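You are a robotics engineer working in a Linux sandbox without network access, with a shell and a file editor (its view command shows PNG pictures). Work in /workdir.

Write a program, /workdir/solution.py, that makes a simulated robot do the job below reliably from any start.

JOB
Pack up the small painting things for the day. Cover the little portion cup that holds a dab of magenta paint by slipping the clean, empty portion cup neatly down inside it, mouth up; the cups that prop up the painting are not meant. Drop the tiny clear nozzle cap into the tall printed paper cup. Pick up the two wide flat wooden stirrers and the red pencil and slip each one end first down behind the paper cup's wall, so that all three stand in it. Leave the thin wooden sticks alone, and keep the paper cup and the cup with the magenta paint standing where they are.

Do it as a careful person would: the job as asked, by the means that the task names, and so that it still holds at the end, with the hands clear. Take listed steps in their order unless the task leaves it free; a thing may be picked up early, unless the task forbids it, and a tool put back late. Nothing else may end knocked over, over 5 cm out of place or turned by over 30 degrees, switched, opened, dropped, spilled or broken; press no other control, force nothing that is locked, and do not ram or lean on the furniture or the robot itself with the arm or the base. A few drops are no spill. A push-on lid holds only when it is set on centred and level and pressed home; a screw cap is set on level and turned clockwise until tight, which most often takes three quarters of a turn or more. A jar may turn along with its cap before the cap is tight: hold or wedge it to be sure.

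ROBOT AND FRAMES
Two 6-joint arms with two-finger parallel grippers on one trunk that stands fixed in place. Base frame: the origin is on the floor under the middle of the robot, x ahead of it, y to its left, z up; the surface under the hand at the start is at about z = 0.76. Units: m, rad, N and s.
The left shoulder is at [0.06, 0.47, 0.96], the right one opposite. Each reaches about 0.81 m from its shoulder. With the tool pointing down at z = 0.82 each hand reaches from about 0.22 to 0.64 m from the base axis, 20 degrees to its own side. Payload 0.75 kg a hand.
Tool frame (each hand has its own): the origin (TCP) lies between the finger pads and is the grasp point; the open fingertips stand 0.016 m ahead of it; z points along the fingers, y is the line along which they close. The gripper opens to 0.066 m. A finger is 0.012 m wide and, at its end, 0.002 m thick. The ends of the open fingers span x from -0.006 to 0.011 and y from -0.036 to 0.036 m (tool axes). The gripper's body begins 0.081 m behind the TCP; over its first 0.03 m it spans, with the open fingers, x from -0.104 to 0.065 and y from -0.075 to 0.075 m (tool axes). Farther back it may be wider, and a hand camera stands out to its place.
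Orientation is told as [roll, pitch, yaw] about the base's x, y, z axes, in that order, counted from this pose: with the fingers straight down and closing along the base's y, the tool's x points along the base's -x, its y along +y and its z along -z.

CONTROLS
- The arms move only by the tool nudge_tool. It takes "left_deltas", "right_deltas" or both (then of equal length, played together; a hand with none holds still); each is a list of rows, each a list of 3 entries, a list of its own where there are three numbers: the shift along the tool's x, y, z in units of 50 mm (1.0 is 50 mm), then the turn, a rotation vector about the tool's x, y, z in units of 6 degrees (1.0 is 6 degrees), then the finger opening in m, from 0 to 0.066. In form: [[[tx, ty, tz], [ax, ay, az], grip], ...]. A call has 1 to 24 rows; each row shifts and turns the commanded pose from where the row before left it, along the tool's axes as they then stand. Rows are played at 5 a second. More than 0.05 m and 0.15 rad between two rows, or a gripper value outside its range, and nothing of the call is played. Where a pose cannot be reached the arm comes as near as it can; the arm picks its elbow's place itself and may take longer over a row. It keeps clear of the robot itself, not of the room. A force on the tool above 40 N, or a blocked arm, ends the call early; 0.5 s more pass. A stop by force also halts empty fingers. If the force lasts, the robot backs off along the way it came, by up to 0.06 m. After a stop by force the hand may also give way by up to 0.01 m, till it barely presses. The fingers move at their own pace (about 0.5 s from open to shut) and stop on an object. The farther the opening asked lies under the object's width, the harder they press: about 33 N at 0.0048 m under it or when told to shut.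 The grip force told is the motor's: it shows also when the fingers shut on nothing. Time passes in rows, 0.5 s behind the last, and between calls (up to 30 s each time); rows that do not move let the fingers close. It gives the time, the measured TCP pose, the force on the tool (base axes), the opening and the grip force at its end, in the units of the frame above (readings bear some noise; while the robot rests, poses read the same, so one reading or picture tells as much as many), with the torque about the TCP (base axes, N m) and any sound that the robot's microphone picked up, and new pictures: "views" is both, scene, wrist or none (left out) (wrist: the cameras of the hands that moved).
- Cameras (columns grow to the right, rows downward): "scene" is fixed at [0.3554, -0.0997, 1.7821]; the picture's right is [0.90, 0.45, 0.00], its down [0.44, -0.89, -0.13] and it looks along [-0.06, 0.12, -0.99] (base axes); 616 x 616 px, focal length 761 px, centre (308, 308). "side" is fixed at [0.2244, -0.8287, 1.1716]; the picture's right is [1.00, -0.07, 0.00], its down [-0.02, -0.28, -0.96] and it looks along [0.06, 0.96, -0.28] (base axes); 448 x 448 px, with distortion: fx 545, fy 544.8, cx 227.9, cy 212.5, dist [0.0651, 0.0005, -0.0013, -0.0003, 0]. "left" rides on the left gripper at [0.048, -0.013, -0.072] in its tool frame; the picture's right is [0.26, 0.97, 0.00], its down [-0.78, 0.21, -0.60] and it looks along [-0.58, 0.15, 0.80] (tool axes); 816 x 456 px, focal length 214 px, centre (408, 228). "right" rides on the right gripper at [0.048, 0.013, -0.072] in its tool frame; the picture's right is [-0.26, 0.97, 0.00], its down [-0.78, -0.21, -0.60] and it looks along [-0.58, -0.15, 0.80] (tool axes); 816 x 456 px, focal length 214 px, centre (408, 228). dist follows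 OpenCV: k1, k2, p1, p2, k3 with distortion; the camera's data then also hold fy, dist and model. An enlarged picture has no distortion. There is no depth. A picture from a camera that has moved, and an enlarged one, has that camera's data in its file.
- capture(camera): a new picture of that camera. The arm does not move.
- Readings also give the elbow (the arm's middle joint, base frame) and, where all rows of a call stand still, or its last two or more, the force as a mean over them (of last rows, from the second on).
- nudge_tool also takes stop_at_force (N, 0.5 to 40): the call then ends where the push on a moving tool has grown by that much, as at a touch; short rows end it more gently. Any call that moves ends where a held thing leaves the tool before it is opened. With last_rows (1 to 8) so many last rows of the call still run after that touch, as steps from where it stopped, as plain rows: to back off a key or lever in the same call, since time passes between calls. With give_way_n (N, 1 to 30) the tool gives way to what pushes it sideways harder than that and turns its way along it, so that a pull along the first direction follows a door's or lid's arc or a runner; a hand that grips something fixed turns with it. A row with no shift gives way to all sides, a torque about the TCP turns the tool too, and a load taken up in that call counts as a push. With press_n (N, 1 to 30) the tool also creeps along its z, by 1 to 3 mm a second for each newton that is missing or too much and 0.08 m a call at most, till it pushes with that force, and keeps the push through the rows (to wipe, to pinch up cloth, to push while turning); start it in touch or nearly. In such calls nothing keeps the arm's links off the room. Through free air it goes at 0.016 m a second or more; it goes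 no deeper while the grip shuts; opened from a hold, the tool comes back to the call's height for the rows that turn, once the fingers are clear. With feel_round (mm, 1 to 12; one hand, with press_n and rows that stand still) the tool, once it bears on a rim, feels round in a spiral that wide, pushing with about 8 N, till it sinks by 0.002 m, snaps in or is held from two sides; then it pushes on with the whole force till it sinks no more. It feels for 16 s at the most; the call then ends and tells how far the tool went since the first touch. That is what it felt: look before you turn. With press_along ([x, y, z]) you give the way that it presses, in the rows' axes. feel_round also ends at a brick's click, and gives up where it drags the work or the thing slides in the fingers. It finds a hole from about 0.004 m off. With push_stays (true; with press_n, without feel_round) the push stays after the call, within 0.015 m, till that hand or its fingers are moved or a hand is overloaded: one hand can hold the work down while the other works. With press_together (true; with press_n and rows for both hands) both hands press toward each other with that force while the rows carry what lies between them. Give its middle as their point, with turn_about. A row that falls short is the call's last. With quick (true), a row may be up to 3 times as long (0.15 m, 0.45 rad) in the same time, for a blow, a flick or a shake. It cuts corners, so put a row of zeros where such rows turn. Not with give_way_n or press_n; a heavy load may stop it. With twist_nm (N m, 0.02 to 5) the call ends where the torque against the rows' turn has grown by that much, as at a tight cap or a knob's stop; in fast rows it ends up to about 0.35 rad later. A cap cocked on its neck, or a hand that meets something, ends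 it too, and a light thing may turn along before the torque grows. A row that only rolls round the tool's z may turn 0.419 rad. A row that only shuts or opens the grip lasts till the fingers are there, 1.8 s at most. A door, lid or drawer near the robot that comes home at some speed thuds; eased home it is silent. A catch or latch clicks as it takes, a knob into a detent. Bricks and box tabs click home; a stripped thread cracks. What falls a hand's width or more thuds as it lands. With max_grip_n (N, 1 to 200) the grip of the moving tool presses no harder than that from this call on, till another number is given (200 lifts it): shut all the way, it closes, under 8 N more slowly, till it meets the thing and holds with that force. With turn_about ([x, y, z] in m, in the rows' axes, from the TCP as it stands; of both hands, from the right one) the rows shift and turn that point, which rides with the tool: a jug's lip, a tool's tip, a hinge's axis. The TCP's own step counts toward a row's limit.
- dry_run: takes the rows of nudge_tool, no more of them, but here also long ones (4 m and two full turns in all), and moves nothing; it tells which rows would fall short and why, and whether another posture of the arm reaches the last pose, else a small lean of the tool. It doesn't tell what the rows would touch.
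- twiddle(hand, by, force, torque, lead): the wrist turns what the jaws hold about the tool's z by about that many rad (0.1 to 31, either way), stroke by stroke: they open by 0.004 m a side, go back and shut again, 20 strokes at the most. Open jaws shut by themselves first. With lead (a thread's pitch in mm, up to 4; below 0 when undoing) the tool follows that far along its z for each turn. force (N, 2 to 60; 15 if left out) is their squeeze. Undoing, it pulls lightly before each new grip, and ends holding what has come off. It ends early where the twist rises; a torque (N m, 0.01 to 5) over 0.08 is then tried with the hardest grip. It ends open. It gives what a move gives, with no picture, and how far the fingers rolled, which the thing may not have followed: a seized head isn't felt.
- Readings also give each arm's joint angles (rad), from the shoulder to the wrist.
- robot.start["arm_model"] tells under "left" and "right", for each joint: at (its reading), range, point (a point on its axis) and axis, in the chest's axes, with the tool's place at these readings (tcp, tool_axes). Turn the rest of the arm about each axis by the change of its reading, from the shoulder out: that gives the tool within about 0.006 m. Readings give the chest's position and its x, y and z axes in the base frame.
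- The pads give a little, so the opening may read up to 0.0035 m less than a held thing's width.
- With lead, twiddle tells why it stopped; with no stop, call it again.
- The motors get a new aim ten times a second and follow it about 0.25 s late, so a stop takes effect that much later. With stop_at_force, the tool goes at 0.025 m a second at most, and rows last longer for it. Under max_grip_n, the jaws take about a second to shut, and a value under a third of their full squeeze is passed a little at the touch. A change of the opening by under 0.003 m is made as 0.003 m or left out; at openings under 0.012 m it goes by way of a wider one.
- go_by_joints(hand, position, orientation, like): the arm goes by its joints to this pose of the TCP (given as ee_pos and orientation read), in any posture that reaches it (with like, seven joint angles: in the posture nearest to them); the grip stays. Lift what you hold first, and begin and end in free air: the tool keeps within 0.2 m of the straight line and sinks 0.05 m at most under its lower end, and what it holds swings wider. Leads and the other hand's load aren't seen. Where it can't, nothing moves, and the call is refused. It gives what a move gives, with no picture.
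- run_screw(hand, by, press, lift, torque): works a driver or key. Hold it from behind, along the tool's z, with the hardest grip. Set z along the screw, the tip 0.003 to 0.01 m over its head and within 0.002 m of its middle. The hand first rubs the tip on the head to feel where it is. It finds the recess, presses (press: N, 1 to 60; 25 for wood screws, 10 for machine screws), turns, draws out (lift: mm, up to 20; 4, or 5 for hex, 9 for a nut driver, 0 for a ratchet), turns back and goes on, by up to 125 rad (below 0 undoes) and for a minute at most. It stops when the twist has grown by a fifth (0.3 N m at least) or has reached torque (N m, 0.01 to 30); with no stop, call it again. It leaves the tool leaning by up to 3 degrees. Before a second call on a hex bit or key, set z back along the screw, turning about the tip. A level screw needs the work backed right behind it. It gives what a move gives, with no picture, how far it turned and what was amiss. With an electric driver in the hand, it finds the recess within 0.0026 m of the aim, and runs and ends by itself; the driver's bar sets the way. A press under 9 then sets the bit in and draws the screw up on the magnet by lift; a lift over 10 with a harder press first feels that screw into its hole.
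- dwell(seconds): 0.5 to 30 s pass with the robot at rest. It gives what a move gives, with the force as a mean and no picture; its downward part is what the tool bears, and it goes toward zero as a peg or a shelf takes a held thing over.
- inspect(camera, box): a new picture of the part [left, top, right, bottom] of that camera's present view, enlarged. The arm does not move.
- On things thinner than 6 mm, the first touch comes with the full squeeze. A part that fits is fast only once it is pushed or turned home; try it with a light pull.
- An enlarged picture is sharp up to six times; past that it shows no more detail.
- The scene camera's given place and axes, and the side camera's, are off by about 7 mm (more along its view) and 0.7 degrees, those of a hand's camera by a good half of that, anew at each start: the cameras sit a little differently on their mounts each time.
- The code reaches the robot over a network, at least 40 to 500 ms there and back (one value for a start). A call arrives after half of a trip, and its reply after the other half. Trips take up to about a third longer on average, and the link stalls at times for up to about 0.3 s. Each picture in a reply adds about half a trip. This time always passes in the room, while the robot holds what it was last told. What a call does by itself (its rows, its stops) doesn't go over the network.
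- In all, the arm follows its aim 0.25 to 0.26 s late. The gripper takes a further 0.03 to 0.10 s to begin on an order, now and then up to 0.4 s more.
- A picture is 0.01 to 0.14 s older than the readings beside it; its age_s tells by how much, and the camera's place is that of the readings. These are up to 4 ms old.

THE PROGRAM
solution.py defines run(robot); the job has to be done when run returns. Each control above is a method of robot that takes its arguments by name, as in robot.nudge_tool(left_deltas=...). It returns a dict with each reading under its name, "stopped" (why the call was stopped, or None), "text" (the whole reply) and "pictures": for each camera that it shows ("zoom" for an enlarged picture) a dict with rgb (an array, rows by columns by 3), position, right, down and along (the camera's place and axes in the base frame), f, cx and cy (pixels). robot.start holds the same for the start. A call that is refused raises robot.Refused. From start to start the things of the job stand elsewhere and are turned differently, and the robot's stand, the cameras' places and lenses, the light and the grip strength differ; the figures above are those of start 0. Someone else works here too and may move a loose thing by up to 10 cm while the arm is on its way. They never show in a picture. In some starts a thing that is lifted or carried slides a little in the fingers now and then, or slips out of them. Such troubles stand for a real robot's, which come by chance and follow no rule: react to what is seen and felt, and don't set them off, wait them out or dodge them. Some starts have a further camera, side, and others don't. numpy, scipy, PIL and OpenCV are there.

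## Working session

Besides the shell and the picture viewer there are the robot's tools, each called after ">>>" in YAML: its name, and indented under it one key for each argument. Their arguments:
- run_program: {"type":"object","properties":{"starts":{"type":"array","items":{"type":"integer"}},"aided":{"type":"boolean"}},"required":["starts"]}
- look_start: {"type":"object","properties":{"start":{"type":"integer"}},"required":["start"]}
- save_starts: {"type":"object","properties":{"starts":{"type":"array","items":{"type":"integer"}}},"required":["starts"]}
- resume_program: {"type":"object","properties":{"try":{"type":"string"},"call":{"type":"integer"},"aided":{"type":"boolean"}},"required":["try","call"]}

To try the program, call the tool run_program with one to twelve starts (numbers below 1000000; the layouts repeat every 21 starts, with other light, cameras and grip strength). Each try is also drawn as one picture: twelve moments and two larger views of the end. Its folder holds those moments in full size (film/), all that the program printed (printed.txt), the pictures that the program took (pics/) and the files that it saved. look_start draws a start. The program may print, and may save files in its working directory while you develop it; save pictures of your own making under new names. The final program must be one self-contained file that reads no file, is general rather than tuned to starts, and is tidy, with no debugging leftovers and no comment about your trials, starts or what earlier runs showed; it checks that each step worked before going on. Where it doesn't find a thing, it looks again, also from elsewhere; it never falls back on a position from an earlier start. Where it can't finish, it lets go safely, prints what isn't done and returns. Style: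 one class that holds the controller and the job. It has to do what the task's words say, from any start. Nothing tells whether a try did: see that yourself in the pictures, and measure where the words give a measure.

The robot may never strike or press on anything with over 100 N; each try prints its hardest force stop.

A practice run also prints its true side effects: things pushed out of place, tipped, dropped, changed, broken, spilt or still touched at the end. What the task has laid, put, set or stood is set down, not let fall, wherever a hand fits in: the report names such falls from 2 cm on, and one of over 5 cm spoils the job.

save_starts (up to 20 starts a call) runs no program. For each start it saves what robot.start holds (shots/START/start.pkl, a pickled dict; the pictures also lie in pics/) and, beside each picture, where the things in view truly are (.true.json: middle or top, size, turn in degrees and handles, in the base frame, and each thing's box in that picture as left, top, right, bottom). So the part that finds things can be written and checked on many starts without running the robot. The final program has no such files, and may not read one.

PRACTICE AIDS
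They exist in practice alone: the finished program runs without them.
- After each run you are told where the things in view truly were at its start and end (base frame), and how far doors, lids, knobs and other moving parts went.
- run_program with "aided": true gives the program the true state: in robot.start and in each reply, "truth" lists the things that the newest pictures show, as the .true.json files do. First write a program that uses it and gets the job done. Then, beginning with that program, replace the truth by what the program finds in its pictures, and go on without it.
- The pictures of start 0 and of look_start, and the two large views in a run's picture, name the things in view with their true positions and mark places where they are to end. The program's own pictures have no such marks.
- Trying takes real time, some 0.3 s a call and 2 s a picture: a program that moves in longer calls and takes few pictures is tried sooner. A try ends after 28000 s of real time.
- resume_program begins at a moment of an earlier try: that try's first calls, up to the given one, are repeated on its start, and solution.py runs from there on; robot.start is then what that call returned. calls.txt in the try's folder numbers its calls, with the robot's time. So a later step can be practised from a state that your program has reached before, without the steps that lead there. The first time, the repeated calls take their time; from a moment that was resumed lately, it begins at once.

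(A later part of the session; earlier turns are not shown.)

```bash
cd /workdir; cat src/f_job.py; cat dev/hooks.py
```

```text
# ---------------------------------------------------------------------------- the job

# Poses of the left hand, as place and yaw; the right hand's are their mirror images.
PARKED = (0.25, 0.42, 1.05), 0.0
VIEWPOINTS = [((0.27, 0.24, 0.98), -0.3), ((0.28, 0.06, 0.97), 0.2), ((0.37, 0.06, 0.98), -1.0),
              ((0.46, 0.16, 0.97), -2.0), ((0.38, 0.30, 0.96), -1.3)]
CUP_HOLD = TIP - [0, 0, 0.012]              # where a held cup's rim lies, tool frame
CAP_HOLD = TIP - [0, 0, 0.008]              # where a held cap's middle lies
NESTED = 0.022                              # how much higher the inner cup stands
JOINT_SLACK = np.array([0.001, 0.0015, 0.002, 0.003, 0.003, 0.006])


class Mishap(Exception):
    """A step did not go as planned."""


def standing(name, shape, foot):
    return Record(name=name, shape=shape, ends=foot + np.outer([0, shape.height], UP))


def outline(thing, pad):
    """Points whose hull covers the thing."""
    radii = (thing.shape.width / 2,) * 2 if thing.shape in (STIRRER, PENCIL) else (thing.shape.foot, thing.shape.rim)
    return np.vstack([circle(end, radius + pad) for end, radius in zip(thing.ends, radii)])


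def tool_reading(reply, name):
    return np.array(reply[name + "_ee_pos"]), Rotation.from_euler("xyz", reply[name + "_orientation"]).as_matrix() @ DOWN


class Packer:
    """The controller of both arms and the job itself."""

    def __init__(self, robot):
        self.robot = robot
        self.arms = [self.new_arm("left", 1), self.new_arm("right", -1)]
        self.note(robot.start)
        self.error = np.zeros(len(SCENE_DOUBT) + 2 * len(ARM_DOUBT))
        self.sightings = []
        self.overhead = as_view(robot.start["pictures"]["scene"])
        self.paper = self.painted = self.clean = self.cap = None
        self.lying, self.inserted, self.marks = [], [], []

    def new_arm(self, name, side):
        start = self.robot.start
        place, axes = tool_reading(start, name)
        view = as_view(start["pictures"][name])
        shoulder = np.round(np.add(start["chest position"], start["arm_model"][name]["point"][1]), 3)
        return Record(name=name, side=side, shoulder=shoulder, view=view, camera_axes=axes.T @ view.axes,
                      tip_in_camera=(place + axes @ TIP - view.place) @ view.axes,
                      error=np.zeros(len(ARM_DOUBT)), grip=OPEN, load=None, command=None)

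    # ---- moving

    def note(self, reply):
        for arm in self.arms:
            arm.q = inverse(arm.shoulder, *tool_reading(reply, arm.name))
            arm.width = reply[arm.name + "_width"]

    def pose(self, arm):
        return true_pose(arm, arm.q, arm.error)

    def play(self, arm, commands, **options):
        """Takes the command through these joint angles, one row each unless they lie far apart."""
        rows = []
        for command in commands:
            (a, a_axes), (b, b_axes) = forward(arm.shoulder, arm.command), forward(arm.shoulder, command)
            count = int(max(np.linalg.norm(b - a) / 0.042, np.linalg.norm(unrot(a_axes.T @ b_axes)) / 0.13)) + 1
            for q in np.linspace(arm.command, command, count + 1)[1:]:
                b, b_axes = forward(arm.shoulder, q)
                rows.append([((b - a) @ a_axes / 0.05).tolist(),
                             (unrot(a_axes.T @ b_axes) / np.radians(6)).tolist(), arm.grip])
                a, a_axes = b, b_axes
            arm.command = command
        for part in np.array_split(np.arange(len(rows)), (len(rows) + 23) // 24):
            reply = self.robot.nudge_tool(**{arm.name + "_deltas": [rows[i] for i in part]}, **options)
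            self.note(reply)
            if reply["stopped"] or "out of reach" in reply["text"]:
                arm.command = arm.q
                raise Mishap(f"the {arm.name} arm stopped: {reply['stopped'] or 'out of reach'}")

    def follow(self, arm, path, speed):
        """Follows a path of joint angles smoothly, leading each joint by what its friction takes."""
        place, axes = forward(arm.shoulder, path)
        turns = np.linalg.norm(unrot(axes[1:] @ axes[:-1].swapaxes(1, 2)), axis=1)
        length = np.r_[0, np.cumsum(np.maximum(np.linalg.norm(np.diff(place, axis=0), axis=1), turns / 4) + 1e-9)]
        times = np.linspace(0, 1, int(length[-1] / (0.2 * speed) * 1.2) + 3)[1:]
        stations = length[-1] * (times - 0.8 * np.sin(2 * np.pi * times) / (2 * np.pi) * 0.4)
        lead, last, commands = arm.command - arm.q, path[0], []
        for q in np.array([np.interp(stations, length, joint) for joint in path.T]).T:
            low, high = friction_band(q)
            moved = abs(q - last) > JOINT_SLACK
            lead, last = np.where(moved, np.where(q > last, high, low), lead), np.where(moved, q, last)
            commands.append(q + lead)
        self.play(arm, commands + commands[-1:])

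    def settle(self, arm, place, axes, slack):
        """Works the joints through their friction until the tool is at the pose."""
        goal = joints_for(arm, place, axes)
        low, high = friction_band(goal)
        for _ in range(5):
            now, now_axes = self.pose(arm)
            lead = arm.command - arm.q
            turns = correction(arm.q, goal, lead > (low + high) / 2)
            miss = np.r_[(place - now) * [1, 1, 0.6], 0.08 * unrot(now_axes.T @ axes)]
            if np.linalg.norm(miss) < slack or not turns.any():
                break
            spare = 0.12 * (high - low)
            lead = np.where(turns > 0, np.maximum(lead, high - spare), np.minimum(lead, low + spare))
            lead = np.clip(lead, low - 0.02, high + 0.02)
            self.play(arm, [np.where(turns != 0, arm.q + turns + lead, arm.command)] * 2)

    def slide(self, arm, place, axes, speed=0.05):
        """Moves the tool along a straight line."""
        now, now_axes = self.pose(arm)
        shares = np.linspace(0, 1, 15)[:, None]
        path = joints_for(arm, now + shares * (place - now), rot(shares * unrot(axes @ now_axes.T)) @ now_axes)
        if joint_margin(path[-1]) < -0.1:
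            raise Mishap(f"the {arm.name} arm cannot reach")
        self.follow(arm, path, speed)

    def lift(self, arm, height, speed=0.06):
        place, axes = self.pose(arm)
        self.slide(arm, place + UP * height, axes, speed)

    def travel(self, arm, place, axes, *without):
        """Moves the tool to a pose over everything that is in the way."""
        path = route(arm, joints_for(arm, place, axes), self.obstacles(*without))
        if path is None:
            raise Mishap(f"no free way for the {arm.name} arm")
        self.follow(arm, path, 0.11)

    def own_pose(self, arm, place, yaw):
        return np.multiply(place, [1, arm.side, 1]), tool_axes(yaw * arm.side, 0.0)

    def park(self, arm):
        """Takes the arm out of the overhead picture, and makes its command known exactly."""
        place, axes = self.own_pose(arm, *PARKED)
        arm.grip = OPEN
        if arm.command is not None:
            self.travel(arm, place, axes)
        self.note(self.robot.go_by_joints(hand=arm.name, position=place.tolist(), orientation=[0.0, 0.0, 0.0]))
        arm.command = inverse(arm.shoulder, place, axes)

    def set_grip(self, arm, width, **options):
        arm.grip = float(np.clip(width, 0, OPEN))
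        self.play(arm, [arm.command] * (1 if width else 3), **options)

    def take(self, arm, thing, ends, size, force):
        """Shuts the fingers on a thing of this size; the ends are those of its axis."""
        self.set_grip(arm, 0, max_grip_n=force)
        if not size - 0.0055 < arm.width < size + 0.004:
            raise Mishap(f"the fingers missed the {thing.name}")
        place, axes = self.pose(arm)
        arm.load = Record(thing=thing, shape=thing.shape, ends=(ends - place) @ axes, size=arm.width)

    def check_load(self, arm):
        if arm.width < arm.load.size - 0.004:
            raise Mishap(f"the {arm.load.thing.name} slipped out")

    def let_go(self, arm, gap):
        self.set_grip(arm, arm.width + 2 * gap)
        arm.load = None

    # ---- seeing

    def things(self, *without):
        held = [arm.load.thing for arm in self.arms if arm.load]
        every = [self.paper, self.painted, self.clean, self.cap, *self.lying, *self.inserted]
        return [t for t in every if t and not any(t is other for other in (*without, *held))]

    def obstacles(self, *without):
        return np.vstack([self.fixed] + [surface(thing) for thing in self.things(*without)])

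    def scene(self):
        return shifted(self.overhead, self.error[:len(SCENE_DOUBT)])

    def hand_view(self, arm, picture=None):
        return placed(as_view(picture) if picture else arm.view, *camera_pose(arm, arm.q, arm.error))

    def close_up(self, camera, view, points):
        """An enlarged picture of the part of a camera's view that shows these points."""
        size = np.array(view.rgb.shape[1::-1])
        pixels = np.clip(project(view, points), 0, size)
        half = size / 2 * np.clip((np.ptp(pixels, axis=0) / size).max(), 1 / 6, 1)
        middle = np.clip((pixels.min(0) + pixels.max(0)) / 2, half, size - half)
        box = np.round(np.r_[middle - half, middle + half]).astype(int).tolist()
        return placed(as_view(self.robot.inspect(camera=camera, box=box)["pictures"]["zoom"]), view.place, view.axes)

    def covered(self, view, *without):
        """Mask of what the upright things cover in a picture."""
        return hull_mask(view, [outline(t, 0.003) for t in self.things(*without) if not any(t is s for s in self.lying)])

    def survey(self):
        """Finds all things in a new overhead picture."""
        self.overhead = as_view(self.robot.capture(camera="scene")["pictures"]["scene"])
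        view = self.scene()
        self.fixed = fixed_obstacles(view)
        feet = find_cups(view, PAPER)
        if feet:
            self.paper = standing("paper cup", PAPER, fit_cup(view, feet[0], PAPER, 0.004)[0])
        fits = [fit_cup(view, foot, PORTION, 0.003) for foot in find_cups(view, PORTION)]
        cups = sorted((foot for foot, score in fits if score > 0.85), key=lambda foot: -paint_share(view, foot))
        if cups and paint_share(view, cups[0]) > 0.12:
            self.painted = standing("cup with the paint", PORTION, cups.pop(0))
        self.clean = standing("clean cup", PORTION, cups[0]) if cups else None
        self.cap, self.lying = None, []
        hidden = self.covered(view)
        for name, shape in (("stirrer", STIRRER), ("pencil", PENCIL)):
            for ends in find_sticks(view, hidden, shape):
                if level_gap(ends.mean(0), self.paper.ends[0]) < PAPER.foot:
                    continue
                ends, score = fit_stick(view, hidden, shape, ends, 0.008)
                if score > 0.3:
                    self.lying.append(Record(name=name, shape=shape, ends=ends))
        hidden = hull_mask(view, [outline(thing, 0.004) for thing in self.things()]) | grow(dark_parts(view, 0.65), 2)
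        for foot in find_specks(view, hidden)[:5 if not getattr(self, "cap_done", False) else 0]:
            zoom = self.close_up("scene", view, outline(standing("cap", CAP, foot), 0.02))
            foot, score = fit_cap(zoom, foot, 0.012)
            if score > 0.55:
                self.cap = standing("nozzle cap", CAP, foot)
                break
        upright = [t for t in self.things() if not any(t is s for s in self.lying)]
        self.marks = find_marks(view, [outline(t, 0.006) for t in upright], self.lying)
        self.rims = [Record(pixel=project(view, t.ends[1]), z=t.ends[1, 2], thing=t)
                     for t in upright if t.shape in (PORTION, PAPER)]

    def sight(self, arm, q, view, rough=False):
        """Notes where a hand camera's picture shows the marks and the cups' rims."""
        view = placed(view, *camera_pose(arm, q, arm.error))
        hidden = dark_parts(view) | self.covered(view)
        if rough:
            view = align_roughly(view, hidden, self.marks)
        marks, pixels = match_marks(view, hidden, self.marks, 5)
        pixels = list(pixels)
        for rim in self.rims:
            top = cast(self.scene(), rim.pixel, rim.z)
            if in_picture(view, project(view, top), 20):
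                foot, score = fit_cup(view, at_height(top, TABLE), rim.thing.shape, 0.007)
                if score > (0.8 if rim.thing.shape is PORTION else 0.6):
                    marks.append(rim)
                    pixels.append(project(view, at_height(foot, rim.z)))
        if len(marks) >= (5 if rough else 2):
            self.sightings.append(sighting(arm, q, view, marks, np.array(pixels)))

    def learn(self):
        self.error, misses = adjust(self.arms, self.overhead, self.sightings, self.error)
        for arm, error in zip(self.arms, self.error[len(SCENE_DOUBT):].reshape(2, -1)):
            arm.error = error
        return misses

    def take_bearings(self, arm):
        view = as_view(self.robot.capture(camera=arm.name)["pictures"][arm.name])
        self.sight(arm, arm.q, view)
        self.learn()

    def calibrate(self):
        """Finds out how the arms and the overhead camera truly stand."""
        shots = []
        for arm in self.arms:
            tips = []
            for place, yaw in VIEWPOINTS:
                self.travel(arm, *self.own_pose(arm, place, yaw))
                shots.append((arm, arm.q, as_view(self.robot.capture(camera=arm.name)["pictures"][arm.name])))
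                if len(tips) < 2:
                    place, axes = self.pose(arm)
                    around = place + (TIP + np.array(list(product([-0.02, 0.03], [-0.05, 0.05], [0])))) @ axes.T
                    tip = tip_in_camera(arm, self.close_up(arm.name, self.hand_view(arm), around), arm.width)
                    tips += [] if tip is None else [tip]
            if tips:
                arm.tip_in_camera = np.mean(tips, 0)
            self.park(arm)
        for rough in (True, False):
            self.sightings = []
            for shot in shots:
                self.sight(*shot, rough)
            self.learn()
            if rough:
                self.survey()

    def find_again(self, arm, thing, near):
        """Measures a thing with the hand's camera, and checks that it is still where it was."""
        view = self.close_up(arm.name, self.hand_view(arm), outline(thing, near + 0.012))
        if thing.shape in (STIRRER, PENCIL):
            hidden = dark_parts(view, 0.3) | self.covered(view)
            ends, score = fit_stick(view, hidden, thing.shape, thing.ends, near)
            found = score > 0.25
        else:
            foot, score = (fit_cap(view, thing.ends[0], near) if thing.shape is CAP else
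                           fit_cup(view, thing.ends[0], thing.shape, near))
            ends, found = thing.ends + foot - thing.ends[0], score > (0.65 if thing.shape is PORTION else 0.3)
        self.trace("find_again", thing.name, score, (ends - thing.ends)[:, :2] * 1000)
        if not found:
            raise Mishap(f"the {thing.name} is not where it was")
        thing.ends = ends

    def trace(self, *what):
        pass

    # ---- the steps

    def come_over(self, arm, thing, grasp, height):
        """Brings the open hand over a thing, checking on the way; grasp() gives the pose to take it."""
        place, axes = grasp()
        self.travel(arm, place + UP * 0.09, axes)
        self.take_bearings(arm)
        self.find_again(arm, thing, 0.010)
        place, axes = grasp()
        self.slide(arm, place + UP * height, axes)
        self.settle(arm, place + UP * height, axes, 0.002)
        self.find_again(arm, thing, 0.005)
        return grasp()

    def nest_cup(self):
        clean, painted = self.clean, self.painted
        plans = []
        for arm in self.arms:
            yaws, leans, picking = upright_grasps(arm, clean.ends[1], CUP_HOLD, OPEN, self.obstacles(clean))
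            placing = upright_grasps(arm, painted.ends[1] + UP * NESTED, CUP_HOLD, OPEN, self.obstacles(clean, painted))[2]
            turn = yaws[0, :, None] - yaws[0]
            marks = (picking - 0.6 * leans ** 2)[:, :, None] + placing[:, None] - 0.02 * turn ** 2
            i, j, k = np.unravel_index(marks.argmax(), marks.shape)
            plans.append((marks.max(), arm, tool_axes(yaws[i, j], leans[i, j]), rot(-UP * turn[j, k])))
        mark, arm, axes, turn = max(plans, key=lambda plan: plan[0])
        if mark < -1.2:
            raise Mishap("no hand can get at the clean cup")
        place, axes = self.come_over(arm, clean, lambda: (clean.ends[1] - axes @ CUP_HOLD, axes), 0.022)
        self.slide(arm, place, axes, 0.03)
        self.settle(arm, place, axes, 0.001)
        self.take(arm, clean, clean.ends, 2 * PORTION.rim, 4)
        self.trace("taken")
        self.lift(arm, PORTION.height + 0.012)
        self.check_load(arm)
        self.trace("lifted")

        axes = turn @ axes
        foot = arm.load.ends[0]
        aside = -0.02 * unit(at_height(axes[:, 0], 0))
        self.travel(arm, painted.ends[1] + aside + UP * 0.012 - axes @ foot, axes)
        self.settle(arm, painted.ends[1] + aside + UP * 0.012 - axes @ foot, axes, 0.002)
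        self.find_again(arm, painted, 0.006)
        self.trace("beside")
        for height, slack in ((0.005, 0.0007), (NESTED + 0.0025 - PORTION.height, 0.0015)):
            place = painted.ends[1] + UP * height - axes @ foot
            self.slide(arm, place, axes, 0.02)
            self.settle(arm, place, axes, slack)
            self.trace("lower")
        self.let_go(arm, 0.008)
        self.trace("released")
        self.lift(arm, 0.06)
        self.park(arm)

    def drop_cap(self):
        cap, paper = self.cap, self.paper
        plans = []
        for arm in self.arms:
            yaws, leans, marks = upright_grasps(arm, cap.ends.mean(0), CAP_HOLD, 0.045, self.obstacles(cap))
            marks = marks - 0.6 * leans ** 2
            best = np.unravel_index(marks.argmax(), marks.shape)
            drop = cap_drops(arm, paper, CAP_HOLD, self.obstacles(cap))
            plans.append((marks.max() + drop.marks.max(), arm, tool_axes(yaws[best], leans[best]), drop))
        mark, arm, axes, drop = max(plans, key=lambda plan: plan[0])
        if mark < -2:
            raise Mishap("no hand can get at the nozzle cap")
        place, axes = self.come_over(arm, cap, lambda: (cap.ends.mean(0) - axes @ CAP_HOLD, axes), 0.035)
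        self.set_grip(arm, 0.04)
        self.slide(arm, place, axes, 0.03)
        self.settle(arm, place, axes, 0.001)
        self.take(arm, cap, cap.ends, 2 * CAP.rim, 5)
        self.trace("taken")
        self.lift(arm, 0.06)
        self.check_load(arm)
        best = drop.marks.argmax()
        places, axes = drop.places[best], drop.axes[best]
        self.travel(arm, places[-1], axes)
        self.settle(arm, places[-1], axes, 0.002)
        self.check_load(arm)
        self.trace("over")
        self.slide(arm, places[0], axes, 0.04)
        self.trace("in")
        self.let_go(arm, 0.005)
        self.cap, self.cap_done = None, True
        self.slide(arm, places[-1], axes)
        self.park(arm)

    def stand_stick(self, stick):
        paper, gap = self.paper, 0.008
        width = stick.shape.width + 2 * gap
        plans = []
        for arm, side, lean in product(self.arms, (1, -1), np.radians([0, 12, 24])):
            picks = []
            for end in (0, 1):
                place, axes = stick_grasp(stick, end, side, lean)
                mark = rate(arm, above(place[None], [0, 0.04, 0.09]), axes[None], width, self.obstacles(stick), enough=0.008)[0]
                picks.append((mark, end, Record(ends=(stick.ends[[end, 1 - end]] - place) @ axes, shape=stick.shape)))
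            mark, end, load = max(picks, key=lambda pick: pick[0])
            if mark > -1.2:
                ways = insertions(arm, paper, load, width, self.obstacles(stick))
                plans.append((mark + ways.marks.max() - lean ** 2 - 0.05 * (side < 0), arm, end, side, lean))
        if not plans:
            raise Mishap(f"no hand can get at the {stick.name}")
        mark, arm, end, side, lean = max(plans, key=lambda plan: plan[0])
        self.trace("plan", mark, arm.name, end, side, lean)
        place, axes = self.come_over(arm, stick, lambda: stick_grasp(stick, end, side, lean), 0.04)
        self.set_grip(arm, width)
        self.slide(arm, place + UP * 0.008, axes, 0.04)
        self.settle(arm, place + UP * 0.008, axes, 0.001)
        self.touch_down(arm, place, axes)
        self.take(arm, stick, stick.ends[[end, 1 - end]], stick.shape.width, 18)
        self.trace("taken")
        self.lift(arm, 0.02, 0.03)
        self.lift(arm, 0.07)
        self.check_load(arm)
        self.trace("lifted")

        ways = insertions(arm, paper, arm.load, width, self.obstacles())
        best = ways.marks.argmax()
        self.trace("way", ways.marks[best], np.degrees([ways.towards[best], ways.tilt[best]]), (ways.foot[best] - paper.ends[0]) * 1000, ways.axes[best][:, 2])
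        places, axes = ways.places[best], ways.axes[best]
        self.travel(arm, places[-1], axes)
        self.settle(arm, places[-1], axes, 0.002)
        self.check_load(arm)
        self.trace("over")
        self.slide(arm, places[1], axes, 0.05)
        self.settle(arm, places[1], axes, 0.002)
        self.slide(arm, places[0], axes, 0.025)
        self.trace("in")
        self.let_go(arm, gap)
        self.trace("released")
        self.lying = [s for s in self.lying if s is not stick]
        self.slide(arm, places[0] - 0.04 * axes[:, 2], axes)
        self.lift(arm, 0.05)
        lean = heading(ways.towards[best])
        foot = ways.foot[best] - UP * STICK_DROP
        stick.ends = foot + np.outer([0, stick.shape.length], unit(paper.ends[1] + 0.038 * lean - foot))
        self.inserted.append(stick)
        self.park(arm)

    def touch_down(self, arm, place, axes):
        """Lowers the fingertips in small steps until the table stops them, and eases off."""
        self.slide(arm, place, axes, 0.015)
        step = joints_for(arm, place - UP * 0.002, axes) - joints_for(arm, place, axes)
        self.trace("touch0", (self.pose(arm)[0] - place) * 1000)
        for _ in range(5):
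            before = self.pose(arm)[0][2]
            self.play(arm, [arm.command + step] * 2)
            self.trace("touch", (self.pose(arm)[0] - place) * 1000)
            if before - self.pose(arm)[0][2] < 0.0005:
                self.play(arm, [arm.command - 1.5 * step])
                return
        raise Mishap("the fingertips did not meet the table")

    def run(self):
        for arm in self.arms:
            self.park(arm)
        self.survey()
        self.calibrate()
        for step in ("cup", "cap", STIRRER, STIRRER, PENCIL):
            try:
                if step == "cup":
                    self.nest_cup()
                elif step == "cap":
                    self.drop_cap()
                else:
                    self.stand_stick([s for s in self.lying if s.shape is step][0])
            except Mishap as mishap:
                print(mishap)
                for arm in self.arms:
                    self.let_go(arm, 0.01)
                    if self.pose(arm)[0][2] < 0.95:
                        self.lift(arm, 0.08)
                        self.park(arm)
            self.survey()


def run(robot):
    Packer(robot).run()


import pickle, time, traceback
np.set_printoptions(precision=2, suppress=True, linewidth=200)
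class Spy:
    def __init__(s, robot, dev):
        s.r, s.dev, s.start, s.Refused, s.n = robot, dev, robot.start, robot.Refused, 0
    def __getattr__(s, name):
        def call(**kw):
            r = getattr(s.r, name)(**kw); s.n += 1; s.dev.reply = r if 'left_ee_pos' in r else s.dev.reply
            if r.get('truth'): s.dev.truth = r['truth']
            s.dev.log.append(('call', s.n, name, kw, r))
            if r.get('stopped'): s.dev.out('STOPPED', r['text'][-400:])
            return r
        return call
class Dev(Packer):
    PICS = True
    def __init__(s, robot):
        s.log = [('start', 0, 'start', {}, robot.start)]; s.f = open('out.txt', 'w'); s.reply = robot.start; s.truth = None
        super().__init__(Spy(robot, s))
    def out(s, *a):
        print(f'[{s.robot.n}]', *[round(float(x), 3) if isinstance(x, (float, np.floating)) else str(x).replace('\n', '') for x in a], file=s.f, flush=True)
    def trace(s, tag, *a):
        arm = min(s.arms, key=lambda a: abs(s.pose(a)[0][1]))
        if a: return s.out(tag, *a)
        s.out(tag, arm.name, s.pose(arm)[0] * 1000, 'w', arm.width * 1000, 'F', np.array(s.reply[arm.name + '_ft_force']), s.reply[arm.name + '_gripper_force'])
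        if s.PICS:
            place, axes = s.pose(arm)
            v = s.close_up(arm.name, s.hand_view(arm), place + np.array(list(product([-0.03, 0.05], [-0.05, 0.05], [0, 0.03]))) @ axes.T)
            s.log.append(('trace', s.robot.n, tag, vars(v), dict(place=place, axes=axes, load=arm.load and arm.load.ends, arm=arm.name)))
    def close_up(s, camera, view, points):
        v = super().close_up(camera, view, points); s.log.append(('zoom', s.robot.n, camera, vars(v), dict(points=points))); return v
    def settle(s, arm, place, axes, *a, **k):
        n, before = s.robot.n, s.pose(arm)[0] - place
        super().settle(arm, place, axes, *a, **k); p, R = s.pose(arm)
        s.out('  settle', before * 1000, s.robot.n - n, (p - place) * 1000, np.degrees(unrot(R @ axes.T)))
    def learn(s):
        m = super().learn(); k = len(s.sightings[-1].z)
        s.out('learn', [len(x.z) for x in s.sightings], 'median', np.median(m), (m < 3).mean(), 'scene', s.error[:6] * 1000); return m
    def survey(s):
        t = time.process_time(); super().survey()
        s.log.append(('survey', s.robot.n, '', vars(s.scene()), dict(things=[(t.name, t.ends.copy()) for t in s.things()])))
        s.out('survey', len(s.marks), [(t.name, np.round(t.ends.mean(0)[:2] * 1000).astype(int).tolist()) for t in s.things()], round(time.process_time() - t, 1))
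    def calibrate(s):
        old = [a.tip_in_camera for a in s.arms]; super().calibrate()
        for a, o in zip(s.arms, old): s.out(a.name, 'cam', -a.camera_axes @ (a.tip_in_camera - o) * 1e3, 'off', np.degrees(a.error[:9]), a.error[9:15] * 1e3, np.degrees(a.error[15:]))
def run(robot):
    d = Dev(robot)
    try: d.run()
    except Exception: print(traceback.format_exc()[-900:]); d.out(traceback.format_exc())
    finally: pickle.dump(d.log, open('log.pkl', 'wb'))
```

```bash
cd /workdir; for f in lib mont show traces inhand t11 t12 summ; do echo "--- $f"; cat dev/$f.py; done; ls runs | tail -20; ls runs/011_start2; cat shots/0/*.true.json 2>/dev/null | head -c 1500; ls shots/0 pics | head -20
```

```text
--- lib
import sys,pickle,time,glob,json,os
sys.path.insert(0,'/workdir/dev'); from mont import mont
for _f in sorted(glob.glob('/workdir/src/*.py')): exec(compile(open(_f).read(),_f,'exec'))
np.set_printoptions(precision=2,suppress=True,linewidth=200)
def shot(s):
    st=pickle.load(open(f'/workdir/shots/{s}/start.pkl','rb'))
    T=json.load(open(glob.glob(f'/workdir/shots/{s}/pics/*scene*.true.json')[0]))['things']
    return st,T
--- mont
import sys,cv2,numpy as np
def mont(files,cols,out,w=None):
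    ims=[cv2.imread(f) if isinstance(f,str) else f for f in files]
    if w: ims=[cv2.resize(i,(w,int(i.shape[0]*w/i.shape[1])),interpolation=cv2.INTER_AREA if w<i.shape[1] else cv2.INTER_CUBIC) for i in ims]
    H=max(i.shape[0] for i in ims);W=max(i.shape[1] for i in ims)
    rows=(len(ims)+cols-1)//cols
    o=np.zeros((rows*H,cols*W,3),np.uint8)
    for k,i in enumerate(ims): o[k//cols*H:k//cols*H+i.shape[0],k%cols*W:k%cols*W+i.shape[1]]=i
    cv2.imwrite(out,o)
if __name__=='__main__':
    mont(sys.argv[3:],int(sys.argv[1]),'/workdir/dev/v.png',int(sys.argv[2]) or None)
--- show
import sys,pickle,cv2,numpy as np
sys.path.insert(0,'/workdir/dev'); from mont import mont
run=sys.argv[1]; want=[int(x) for x in sys.argv[4:]]
L=pickle.load(open(f'/workdir/runs/{run}/log.pkl','rb')); ims=[]
for kind,n,name,kw,r in L:
    if kind=='call' and n in want:
        for p in r.get('pictures',{}).values():
            im=p['rgb'][...,::-1].copy(); cv2.putText(im,str(n),(5,30),0,1,(0,255,0),2); ims.append(im)
mont(ims,int(sys.argv[2]),'/workdir/dev/v.png',int(sys.argv[3]) or None)
--- traces
import sys,pickle,cv2,numpy as np
sys.path.insert(0,'/workdir/dev'); from mont import mont
# usage: traces.py cols width run:lo-hi ...
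ims=[]
for a in sys.argv[3:]:
    run,rg=a.split(':'); lo,hi=map(int,rg.split('-'))
    for kind,n,name,kw,r in pickle.load(open(f'/workdir/runs/{run}/log.pkl','rb')):
        if kind=='call' and lo<=n<=hi:
            for p in r.get('pictures',{}).values():
                im=p['rgb'][...,::-1].copy(); cv2.putText(im,f'{run[9:]}:{n}',(5,30),0,1,(0,255,0),2); ims.append(im)
mont(ims,int(sys.argv[1]),'/workdir/dev/v.png',int(sys.argv[2]) or None)
--- inhand
exec(open('/workdir/dev/lib.py').read())
for run in sys.argv[1:]:
  for d in sorted(glob.glob(f'/workdir/runs/{run}*')):
    L=pickle.load(open(d+'/log.pkl','rb')); truth=None; o=''
    for kind,n,name,kw,r in L:
        if kind=='call' and r.get('truth'): truth=r['truth']
        if kind=='trace' and r['load'] is not None:
            mid=r['place']+r['axes']@r['load'].mean(0); t=min(truth,key=lambda t:np.linalg.norm(t['centre']-mid))
            e=(t['centre']-mid)@r['axes']*1e3; w=r['axes']@unit(r['load'][1]-r['load'][0])
            if name=='taken': o+='\n   '+t['name'][-7:]; e0=e; o+=str(e.round().astype(int))
            else: o+=f' {name[:4]}{(e-e0).round().astype(int)}'.replace('[ ','[').replace('  ',' ')+(f"t{t['tilt']}" if 'cup' in t['name'] else '')
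    print(d[-12:],o)
--- t11
exec(open('/workdir/dev/lib.py').read())
def draw(v,shape,ends,col=(0,255,0),im=None):
    im=v.rgb[...,::-1].copy() if im is None else im; p,_,w=contour(v.place,shape,ends[None])
    for x in project(v,p[0][w[0]>0.3]): cv2.circle(im,tuple(int(round(a)) for a in x),2,col,-1)
    return im
if __name__=='__main__':
  ims=[]
  for s in (2,3,4,6,8):
    L=pickle.load(open(f'/workdir/runs/011_start{s}/log.pkl','rb')); k=0
    for kind,n,name,kw,r in L:
        if kind=='trace' and r['load'] is not None and np.linalg.norm(r['load'][1]-r['load'][0])>0.03 and n<66:
            v=Record(**kw); t0=time.time(); e,sc=fit_held_cup(v,r['place'],r['axes'],r['load']); d=(e-r['load'])*1e3
            print(s,n,name,round(sc,2),'foot',d[0],'top',d[1],'y',e[1,1].round(4),round(time.time()-t0,1)); k+=1
            if k in(1,4,5) and s in(3,8,2): 
                im=draw(v,PORTION,r['place']+e@r['axes'].T); c=project(v,r['place']).astype(int); ims.append(im[max(c[1]-190,0):c[1]+110,c[0]-150:c[0]+150])
  mont(ims,3,'/workdir/dev/v.png',420)
--- t12
src=open('/workdir/dev/t11.py').read().split("if __name__")[0]; exec(src)
from scipy.optimize import minimize
D=[]
for s in (2,3,4,6,8):
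    L=pickle.load(open(f'/workdir/runs/011_start{s}/log.pkl','rb'))
    for kind,n,name,kw,r in L:
        if kind=='trace' and name in('taken','lifted') and np.linalg.norm(r['load'][1]-r['load'][0])>0.03 and n<66:
            v=Record(**kw); D.append((outline_scorer(v,PORTION,r['place']),r['place']+r['load']@r['axes'].T,r['axes']))
sh=np.array(list(product(np.arange(-1.5,1.6,.25),np.arange(-1.5,1.6,.25),[0])))/1000
def total(x,show=False):
    PORTION.foot,PORTION.wall,PORTION.rim,PORTION.bead=x/1000; t=0
    for sc,e,R in D:
        m=sc(e+sh[:,None],2); t+=m.max()
        if show: print(round(m.max(),2),sh[m.argmax()]@R*1e3)
    return -t/len(D)
r=minimize(total,[15,19.3,21,1.3],method='Nelder-Mead',options=dict(xatol=0.02,fatol=1e-3,initial_simplex=np.array([15,19.3,20.7,1.3])+np.vstack([np.zeros(4),-0.5*np.eye(4)]))); print(r.x,r.fun); total(r.x,True)
--- summ
import json,pickle,numpy as np,cv2,os
for s in range(40):
    t=json.load(open(f'shots/{s}/pics/000_scene.true.json'))['things']
    st=pickle.load(open(f'shots/{s}/start.pkl','rb'))
    print(s,' | '.join(f"{x['name'][:6]} {x['centre'][0]:.3f},{x['centre'][1]:.3f}"+(f" y{x['yaw']:.0f}" if x['name'] in('pencil','wide stirrer') else '') for x in t if 'riser' not in x['name']), 'z',t[0]['foot_top_z'], list(st['pictures']))
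003_start0
004_start0
004_start14
004_start3
004_start4
005_start0
005_start7
006_start1
006_start2
006_start5
007_start0
008_start0
009_start0
010_start0
011_start1
011_start2
011_start3
011_start4
011_start6
011_start8
calls.txt
film
film.png
log.pkl
out.txt
pics
printed.txt
solution.py
pics:

shots/0:
pics
start.pkl
```

View /workdir/start0/pics/000_scene.png

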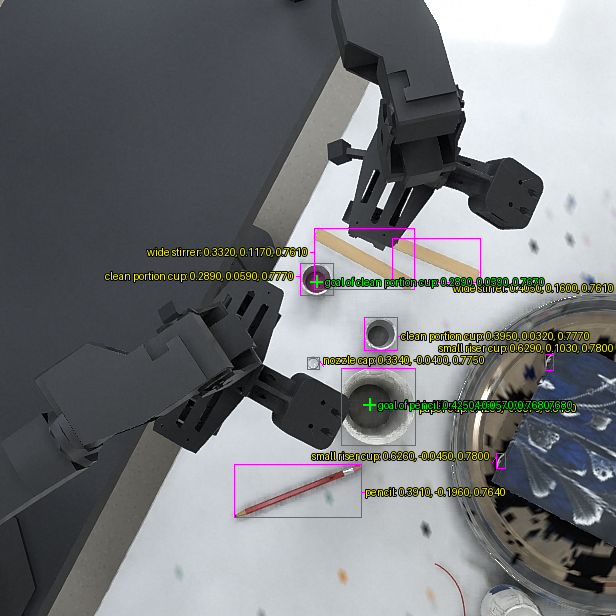

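```bash
cd /workdir; sed -i 's/^PORTION = .*/PORTION = Record(foot=0.0139, wall=0.0186, rim=0.0205, bead=0.0012, mouth=0.018, height=0.035, width=0.042, thick=0.042)/' src/a_geom.py; python3 dev/t11.py; python3 dev/summ.py | head -21
```

```text
2 44 taken 0.68 foot [-4.69 -0.71  3.15] top [-2.12 -0.34  2.8 ] y 0.0005 1.1
2 46 lifted 0.67 foot [-1.4  -1.08  0.48] top [-0.8  -0.99  0.38] y -0.0002 0.9
2 50 beside 0.71 foot [-1.93 -0.97  1.04] top [-1.24 -0.78  0.92] y 0.0 0.7
2 53 lower 0.66 foot [-1.33 -1.43  0.46] top [-0.22 -0.34  0.3 ] y 0.0005 0.8
2 55 lower 0.71 foot [-8.5  -1.06  0.97] top [ 4.79 -1.08  1.21] y -0.0003 0.7
3 45 taken 0.66 foot [-0.49  0.01 -1.68] top [ 0.   -1.5  -1.77] y -0.001 0.7
3 47 lifted 0.68 foot [-1.49 -0.31 -0.35] top [-1.27 -0.68 -0.41] y -0.0002 0.6
3 50 beside 0.68 foot [-2.12 -0.19 -0.01] top [-1.26 -0.55 -0.22] y -0.0001 0.5
3 54 lower 0.72 foot [-1.64 -0.31 -0.38] top [-1.05 -0.7  -0.52] y -0.0002 0.6
3 56 lower 0.65 foot [-12.83  -0.41   2.53] top [-3.41  0.04  1.42] y 0.0005 0.7
4 44 taken 0.69 foot [-3.14 -0.72  1.3 ] top [-0.97 -0.39  1.19] y 0.0003 0.7
4 46 lifted 0.72 foot [-3.26  0.05  1.41] top [-0.99 -0.6   1.3 ] y 0.0001 0.6
4 49 beside 0.75 foot [-0.99 -0.23  0.26] top [-0.66 -0.79  0.23] y -0.0001 0.6
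4 55 lower 0.74 foot [-0.56 -0.9  -0.08] top [-0.47 -0.74 -0.09] y -0.0001 0.6
4 58 lower 0.76 foot [-3.45  0.44  1.75] top [-1.6  -0.57  1.66] y 0.0001 0.6
6 46 taken 0.65 foot [ 2.53 -1.32 -2.81] top [ 1.95 -1.81 -2.64] y -0.0016 0.7
6 48 lifted 0.69 foot [ 0.33 -0.5   0.14] top [ 0.47 -0.53  0.11] y -0.0003 0.6
6 51 beside 0.71 foot [ 0.13 -0.36  0.3 ] top [ 0.37 -0.5   0.24] y -0.0002 0.7
6 58 lower 0.7 foot [ 0.33 -0.02  0.42] top [ 0.41 -0.38  0.4 ] y -0.0001 0.7
6 60 lower 0.69 foot [-3.77  1.8   4.17] top [-1.26  0.31  3.64] y 0.0006 0.6
8 48 taken 0.68 foot [-3.9   3.36  2.52] top [-1.78  1.43  2.28] y -0.0001 0.7
8 50 lifted 0.69 foot [-0.77  2.04 -0.01] top [-0.63  1.12 -0.02] y -0.0004 0.6
8 53 beside 0.76 foot [-1.18  1.11 -2.39] top [-0.37  1.43 -2.52] y -0.0001 0.6
8 56 lower 0.69 foot [-2.55  0.3  -1.54] top [-0.66  1.44 -1.79] y -0.0001 0.8
8 59 lower 0.77 foot [-3.62  1.31 -0.68] top [-1.17  1.64 -1.  ] y 0.0001 0.8
0 clean  0.395,0.032 | clean  0.289,0.059 | nozzle 0.334,-0.040 | paper  0.425,-0.057 | wide s 0.405,0.160 y-177 | wide s 0.332,0.117 y-3 | pencil 0.391,-0.196 y-132 z [0.76, 0.795] ['scene', 'right', 'left', 'side']
1 clean  0.506,0.090 | clean  0.401,0.095 | nozzle 0.368,-0.089 | paper  0.506,-0.004 | wide s 0.484,0.214 y12 | wide s 0.440,0.170 y0 | pencil 0.498,-0.120 y-154 z [0.76, 0.795] ['scene', 'right', 'left', 'side']
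2 clean  0.409,0.037 | clean  0.288,0.050 | nozzle 0.323,-0.015 | paper  0.420,-0.060 | wide s 0.402,0.176 y16 | wide s 0.340,0.120 y0 | pencil 0.378,-0.191 y179 z [0.76, 0.795] ['scene', 'right', 'left', 'side']
3 clean  0.500,0.050 | clean  0.428,0.055 | nozzle 0.374,-0.011 | paper  0.520,-0.060 | wide s 0.506,0.188 y-21 | wide s 0.433,0.126 y170 | pencil 0.491,-0.172 y-12 z [0.76, 0.795] ['scene', 'right', 'left', 'side']
4 clean  0.432,0.032 | clean  0.350,0.040 | nozzle 0.350,-0.124 | paper  0.454,-0.079 | wide s 0.450,0.170 y0 | wide s 0.394,0.133 y-11 | pencil 0.454,-0.168 y20 z [0.76, 0.795] ['scene', 'right', 'left', 'side']
5 clean  0.419,0.045 | clean  0.311,0.052 | nozzle 0.275,-0.076 | paper  0.420,-0.060 | wide s 0.419,0.173 y-7 | wide s 0.340,0.120 y0 | pencil 0.400,-0.190 y-90 z [0.76, 0.795] ['scene', 'right', 'left', 'side']
6 clean  0.442,-0.007 | clean  0.337,0.005 | nozzle 0.295,-0.180 | paper  0.421,-0.106 | wide s 0.430,0.136 y177 | wide s 0.390,0.070 y0 | pencil 0.461,-0.220 y25 | lid 0.600,-0.500 | stir s 0.741,-0.270 z [0.76, 0.795] ['scene', 'right', 'left', 'side']
7 clean  0.449,0.108 | clean  0.350,0.090 | nozzle 0.332,-0.063 | paper  0.476,0.007 | wide s 0.450,0.220 y0 | wide s 0.390,0.170 y0 | pencil 0.469,-0.138 y70 z [0.76, 0.795] ['scene', 'right', 'left', 'side']
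8 clean  0.460,0.039 | clean  0.333,0.060 | nozzle 0.322,-0.161 | paper  0.470,-0.060 | wide s 0.448,0.190 y165 | wide s 0.390,0.120 y0 | pencil 0.450,-0.190 y-90 z [0.76, 0.795] ['scene', 'right', 'left', 'side']
9 clean  0.384,0.042 | clean  0.290,0.026 | nozzle 0.238,-0.091 | paper  0.420,-0.060 | wide s 0.400,0.170 y0 | wide s 0.340,0.120 y0 | pencil 0.400,-0.199 y144 z [0.76, 0.795] ['scene', 'right', 'left', 'side']
10 clean  0.449,-0.014 | clean  0.358,0.003 | nozzle 0.299,-0.151 | paper  0.470,-0.110 | wide s 0.456,0.133 y-179 | wide s 0.383,0.063 y178 | pencil 0.450,-0.240 y-90 z [0.76, 0.795] ['scene', 'right', 'left', 'side']
11 clean  0.438,0.036 | clean  0.345,0.044 | nozzle 0.392,-0.133 | paper  0.460,-0.047 | wide s 0.450,0.170 y0 | wide s 0.401,0.113 y168 | pencil 0.450,-0.190 y-90 z [0.76, 0.795] ['scene', 'right', 'left', 'side']
12 clean  0.445,0.096 | clean  0.334,0.083 | nozzle 0.328,-0.038 | paper  0.470,-0.010 | wide s 0.450,0.220 y0 | wide s 0.372,0.161 y14 | pencil 0.450,-0.140 y-90 z [0.76, 0.795] ['scene', 'right', 'left', 'side']
13 clean  0.450,0.100 | clean  0.383,0.102 | nozzle 0.334,0.013 | paper  0.463,0.002 | wide s 0.450,0.220 y0 | wide s 0.390,0.170 y0 | pencil 0.454,-0.117 y164 z [0.76, 0.795] ['scene', 'right', 'left', 'side']
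14 clean  0.435,0.080 | clean  0.348,0.071 | nozzle 0.290,0.042 | paper  0.470,-0.010 | wide s 0.450,0.220 y0 | wide s 0.392,0.167 y-163 | pencil 0.450,-0.140 y-90 z [0.76, 0.795] ['scene', 'right', 'left', 'side']
15 clean  0.450,0.050 | clean  0.377,0.054 | nozzle 0.339,-0.027 | paper  0.456,-0.044 | wide s 0.450,0.170 y0 | wide s 0.390,0.120 y0 | pencil 0.472,-0.206 y-42 z [0.76, 0.795] ['scene', 'right', 'left', 'side']
16 clean  0.396,0.034 | clean  0.305,0.021 | nozzle 0.322,-0.200 | paper  0.393,-0.052 | wide s 0.400,0.174 y27 | wide s 0.340,0.120 y0 | pencil 0.410,-0.203 y-76 z [0.76, 0.795] ['scene', 'right', 'left', 'side']
17 clean  0.456,0.040 | clean  0.337,0.032 | nozzle 0.391,0.048 | paper  0.470,-0.060 | wide s 0.444,0.181 y2 | wide s 0.380,0.125 y-152 | pencil 0.450,-0.190 y-90 z [0.76, 0.795] ['scene', 'right', 'left', 'side']
18 clean  0.389,0.052 | clean  0.307,0.059 | nozzle 0.344,-0.156 | paper  0.420,-0.060 | wide s 0.388,0.166 y-169 | wide s 0.340,0.120 y0 | pencil 0.400,-0.190 y-90 z [0.76, 0.795] ['scene', 'right', 'left', 'side']
19 clean  0.414,0.041 | clean  0.313,0.060 | nozzle 0.369,-0.178 | paper  0.420,-0.060 | wide s 0.411,0.168 y-16 | wide s 0.340,0.120 y0 | pencil 0.400,-0.190 y-90 | stir s 0.691,-0.220 z [0.76, 0.795] ['scene', 'right', 'left', 'side']
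20 clean  0.500,0.050 | clean  0.422,0.049 | nozzle 0.369,-0.001 | paper  0.520,-0.060 | wide s 0.508,0.163 y174 | wide s 0.455,0.125 y174 | pencil 0.508,-0.184 y9 z [0.76, 0.795] ['scene', 'right', 'left', 'side']Exception ignored on flushing sys.stdout:
BrokenPipeError: [Errno 32] Broken pipe
```

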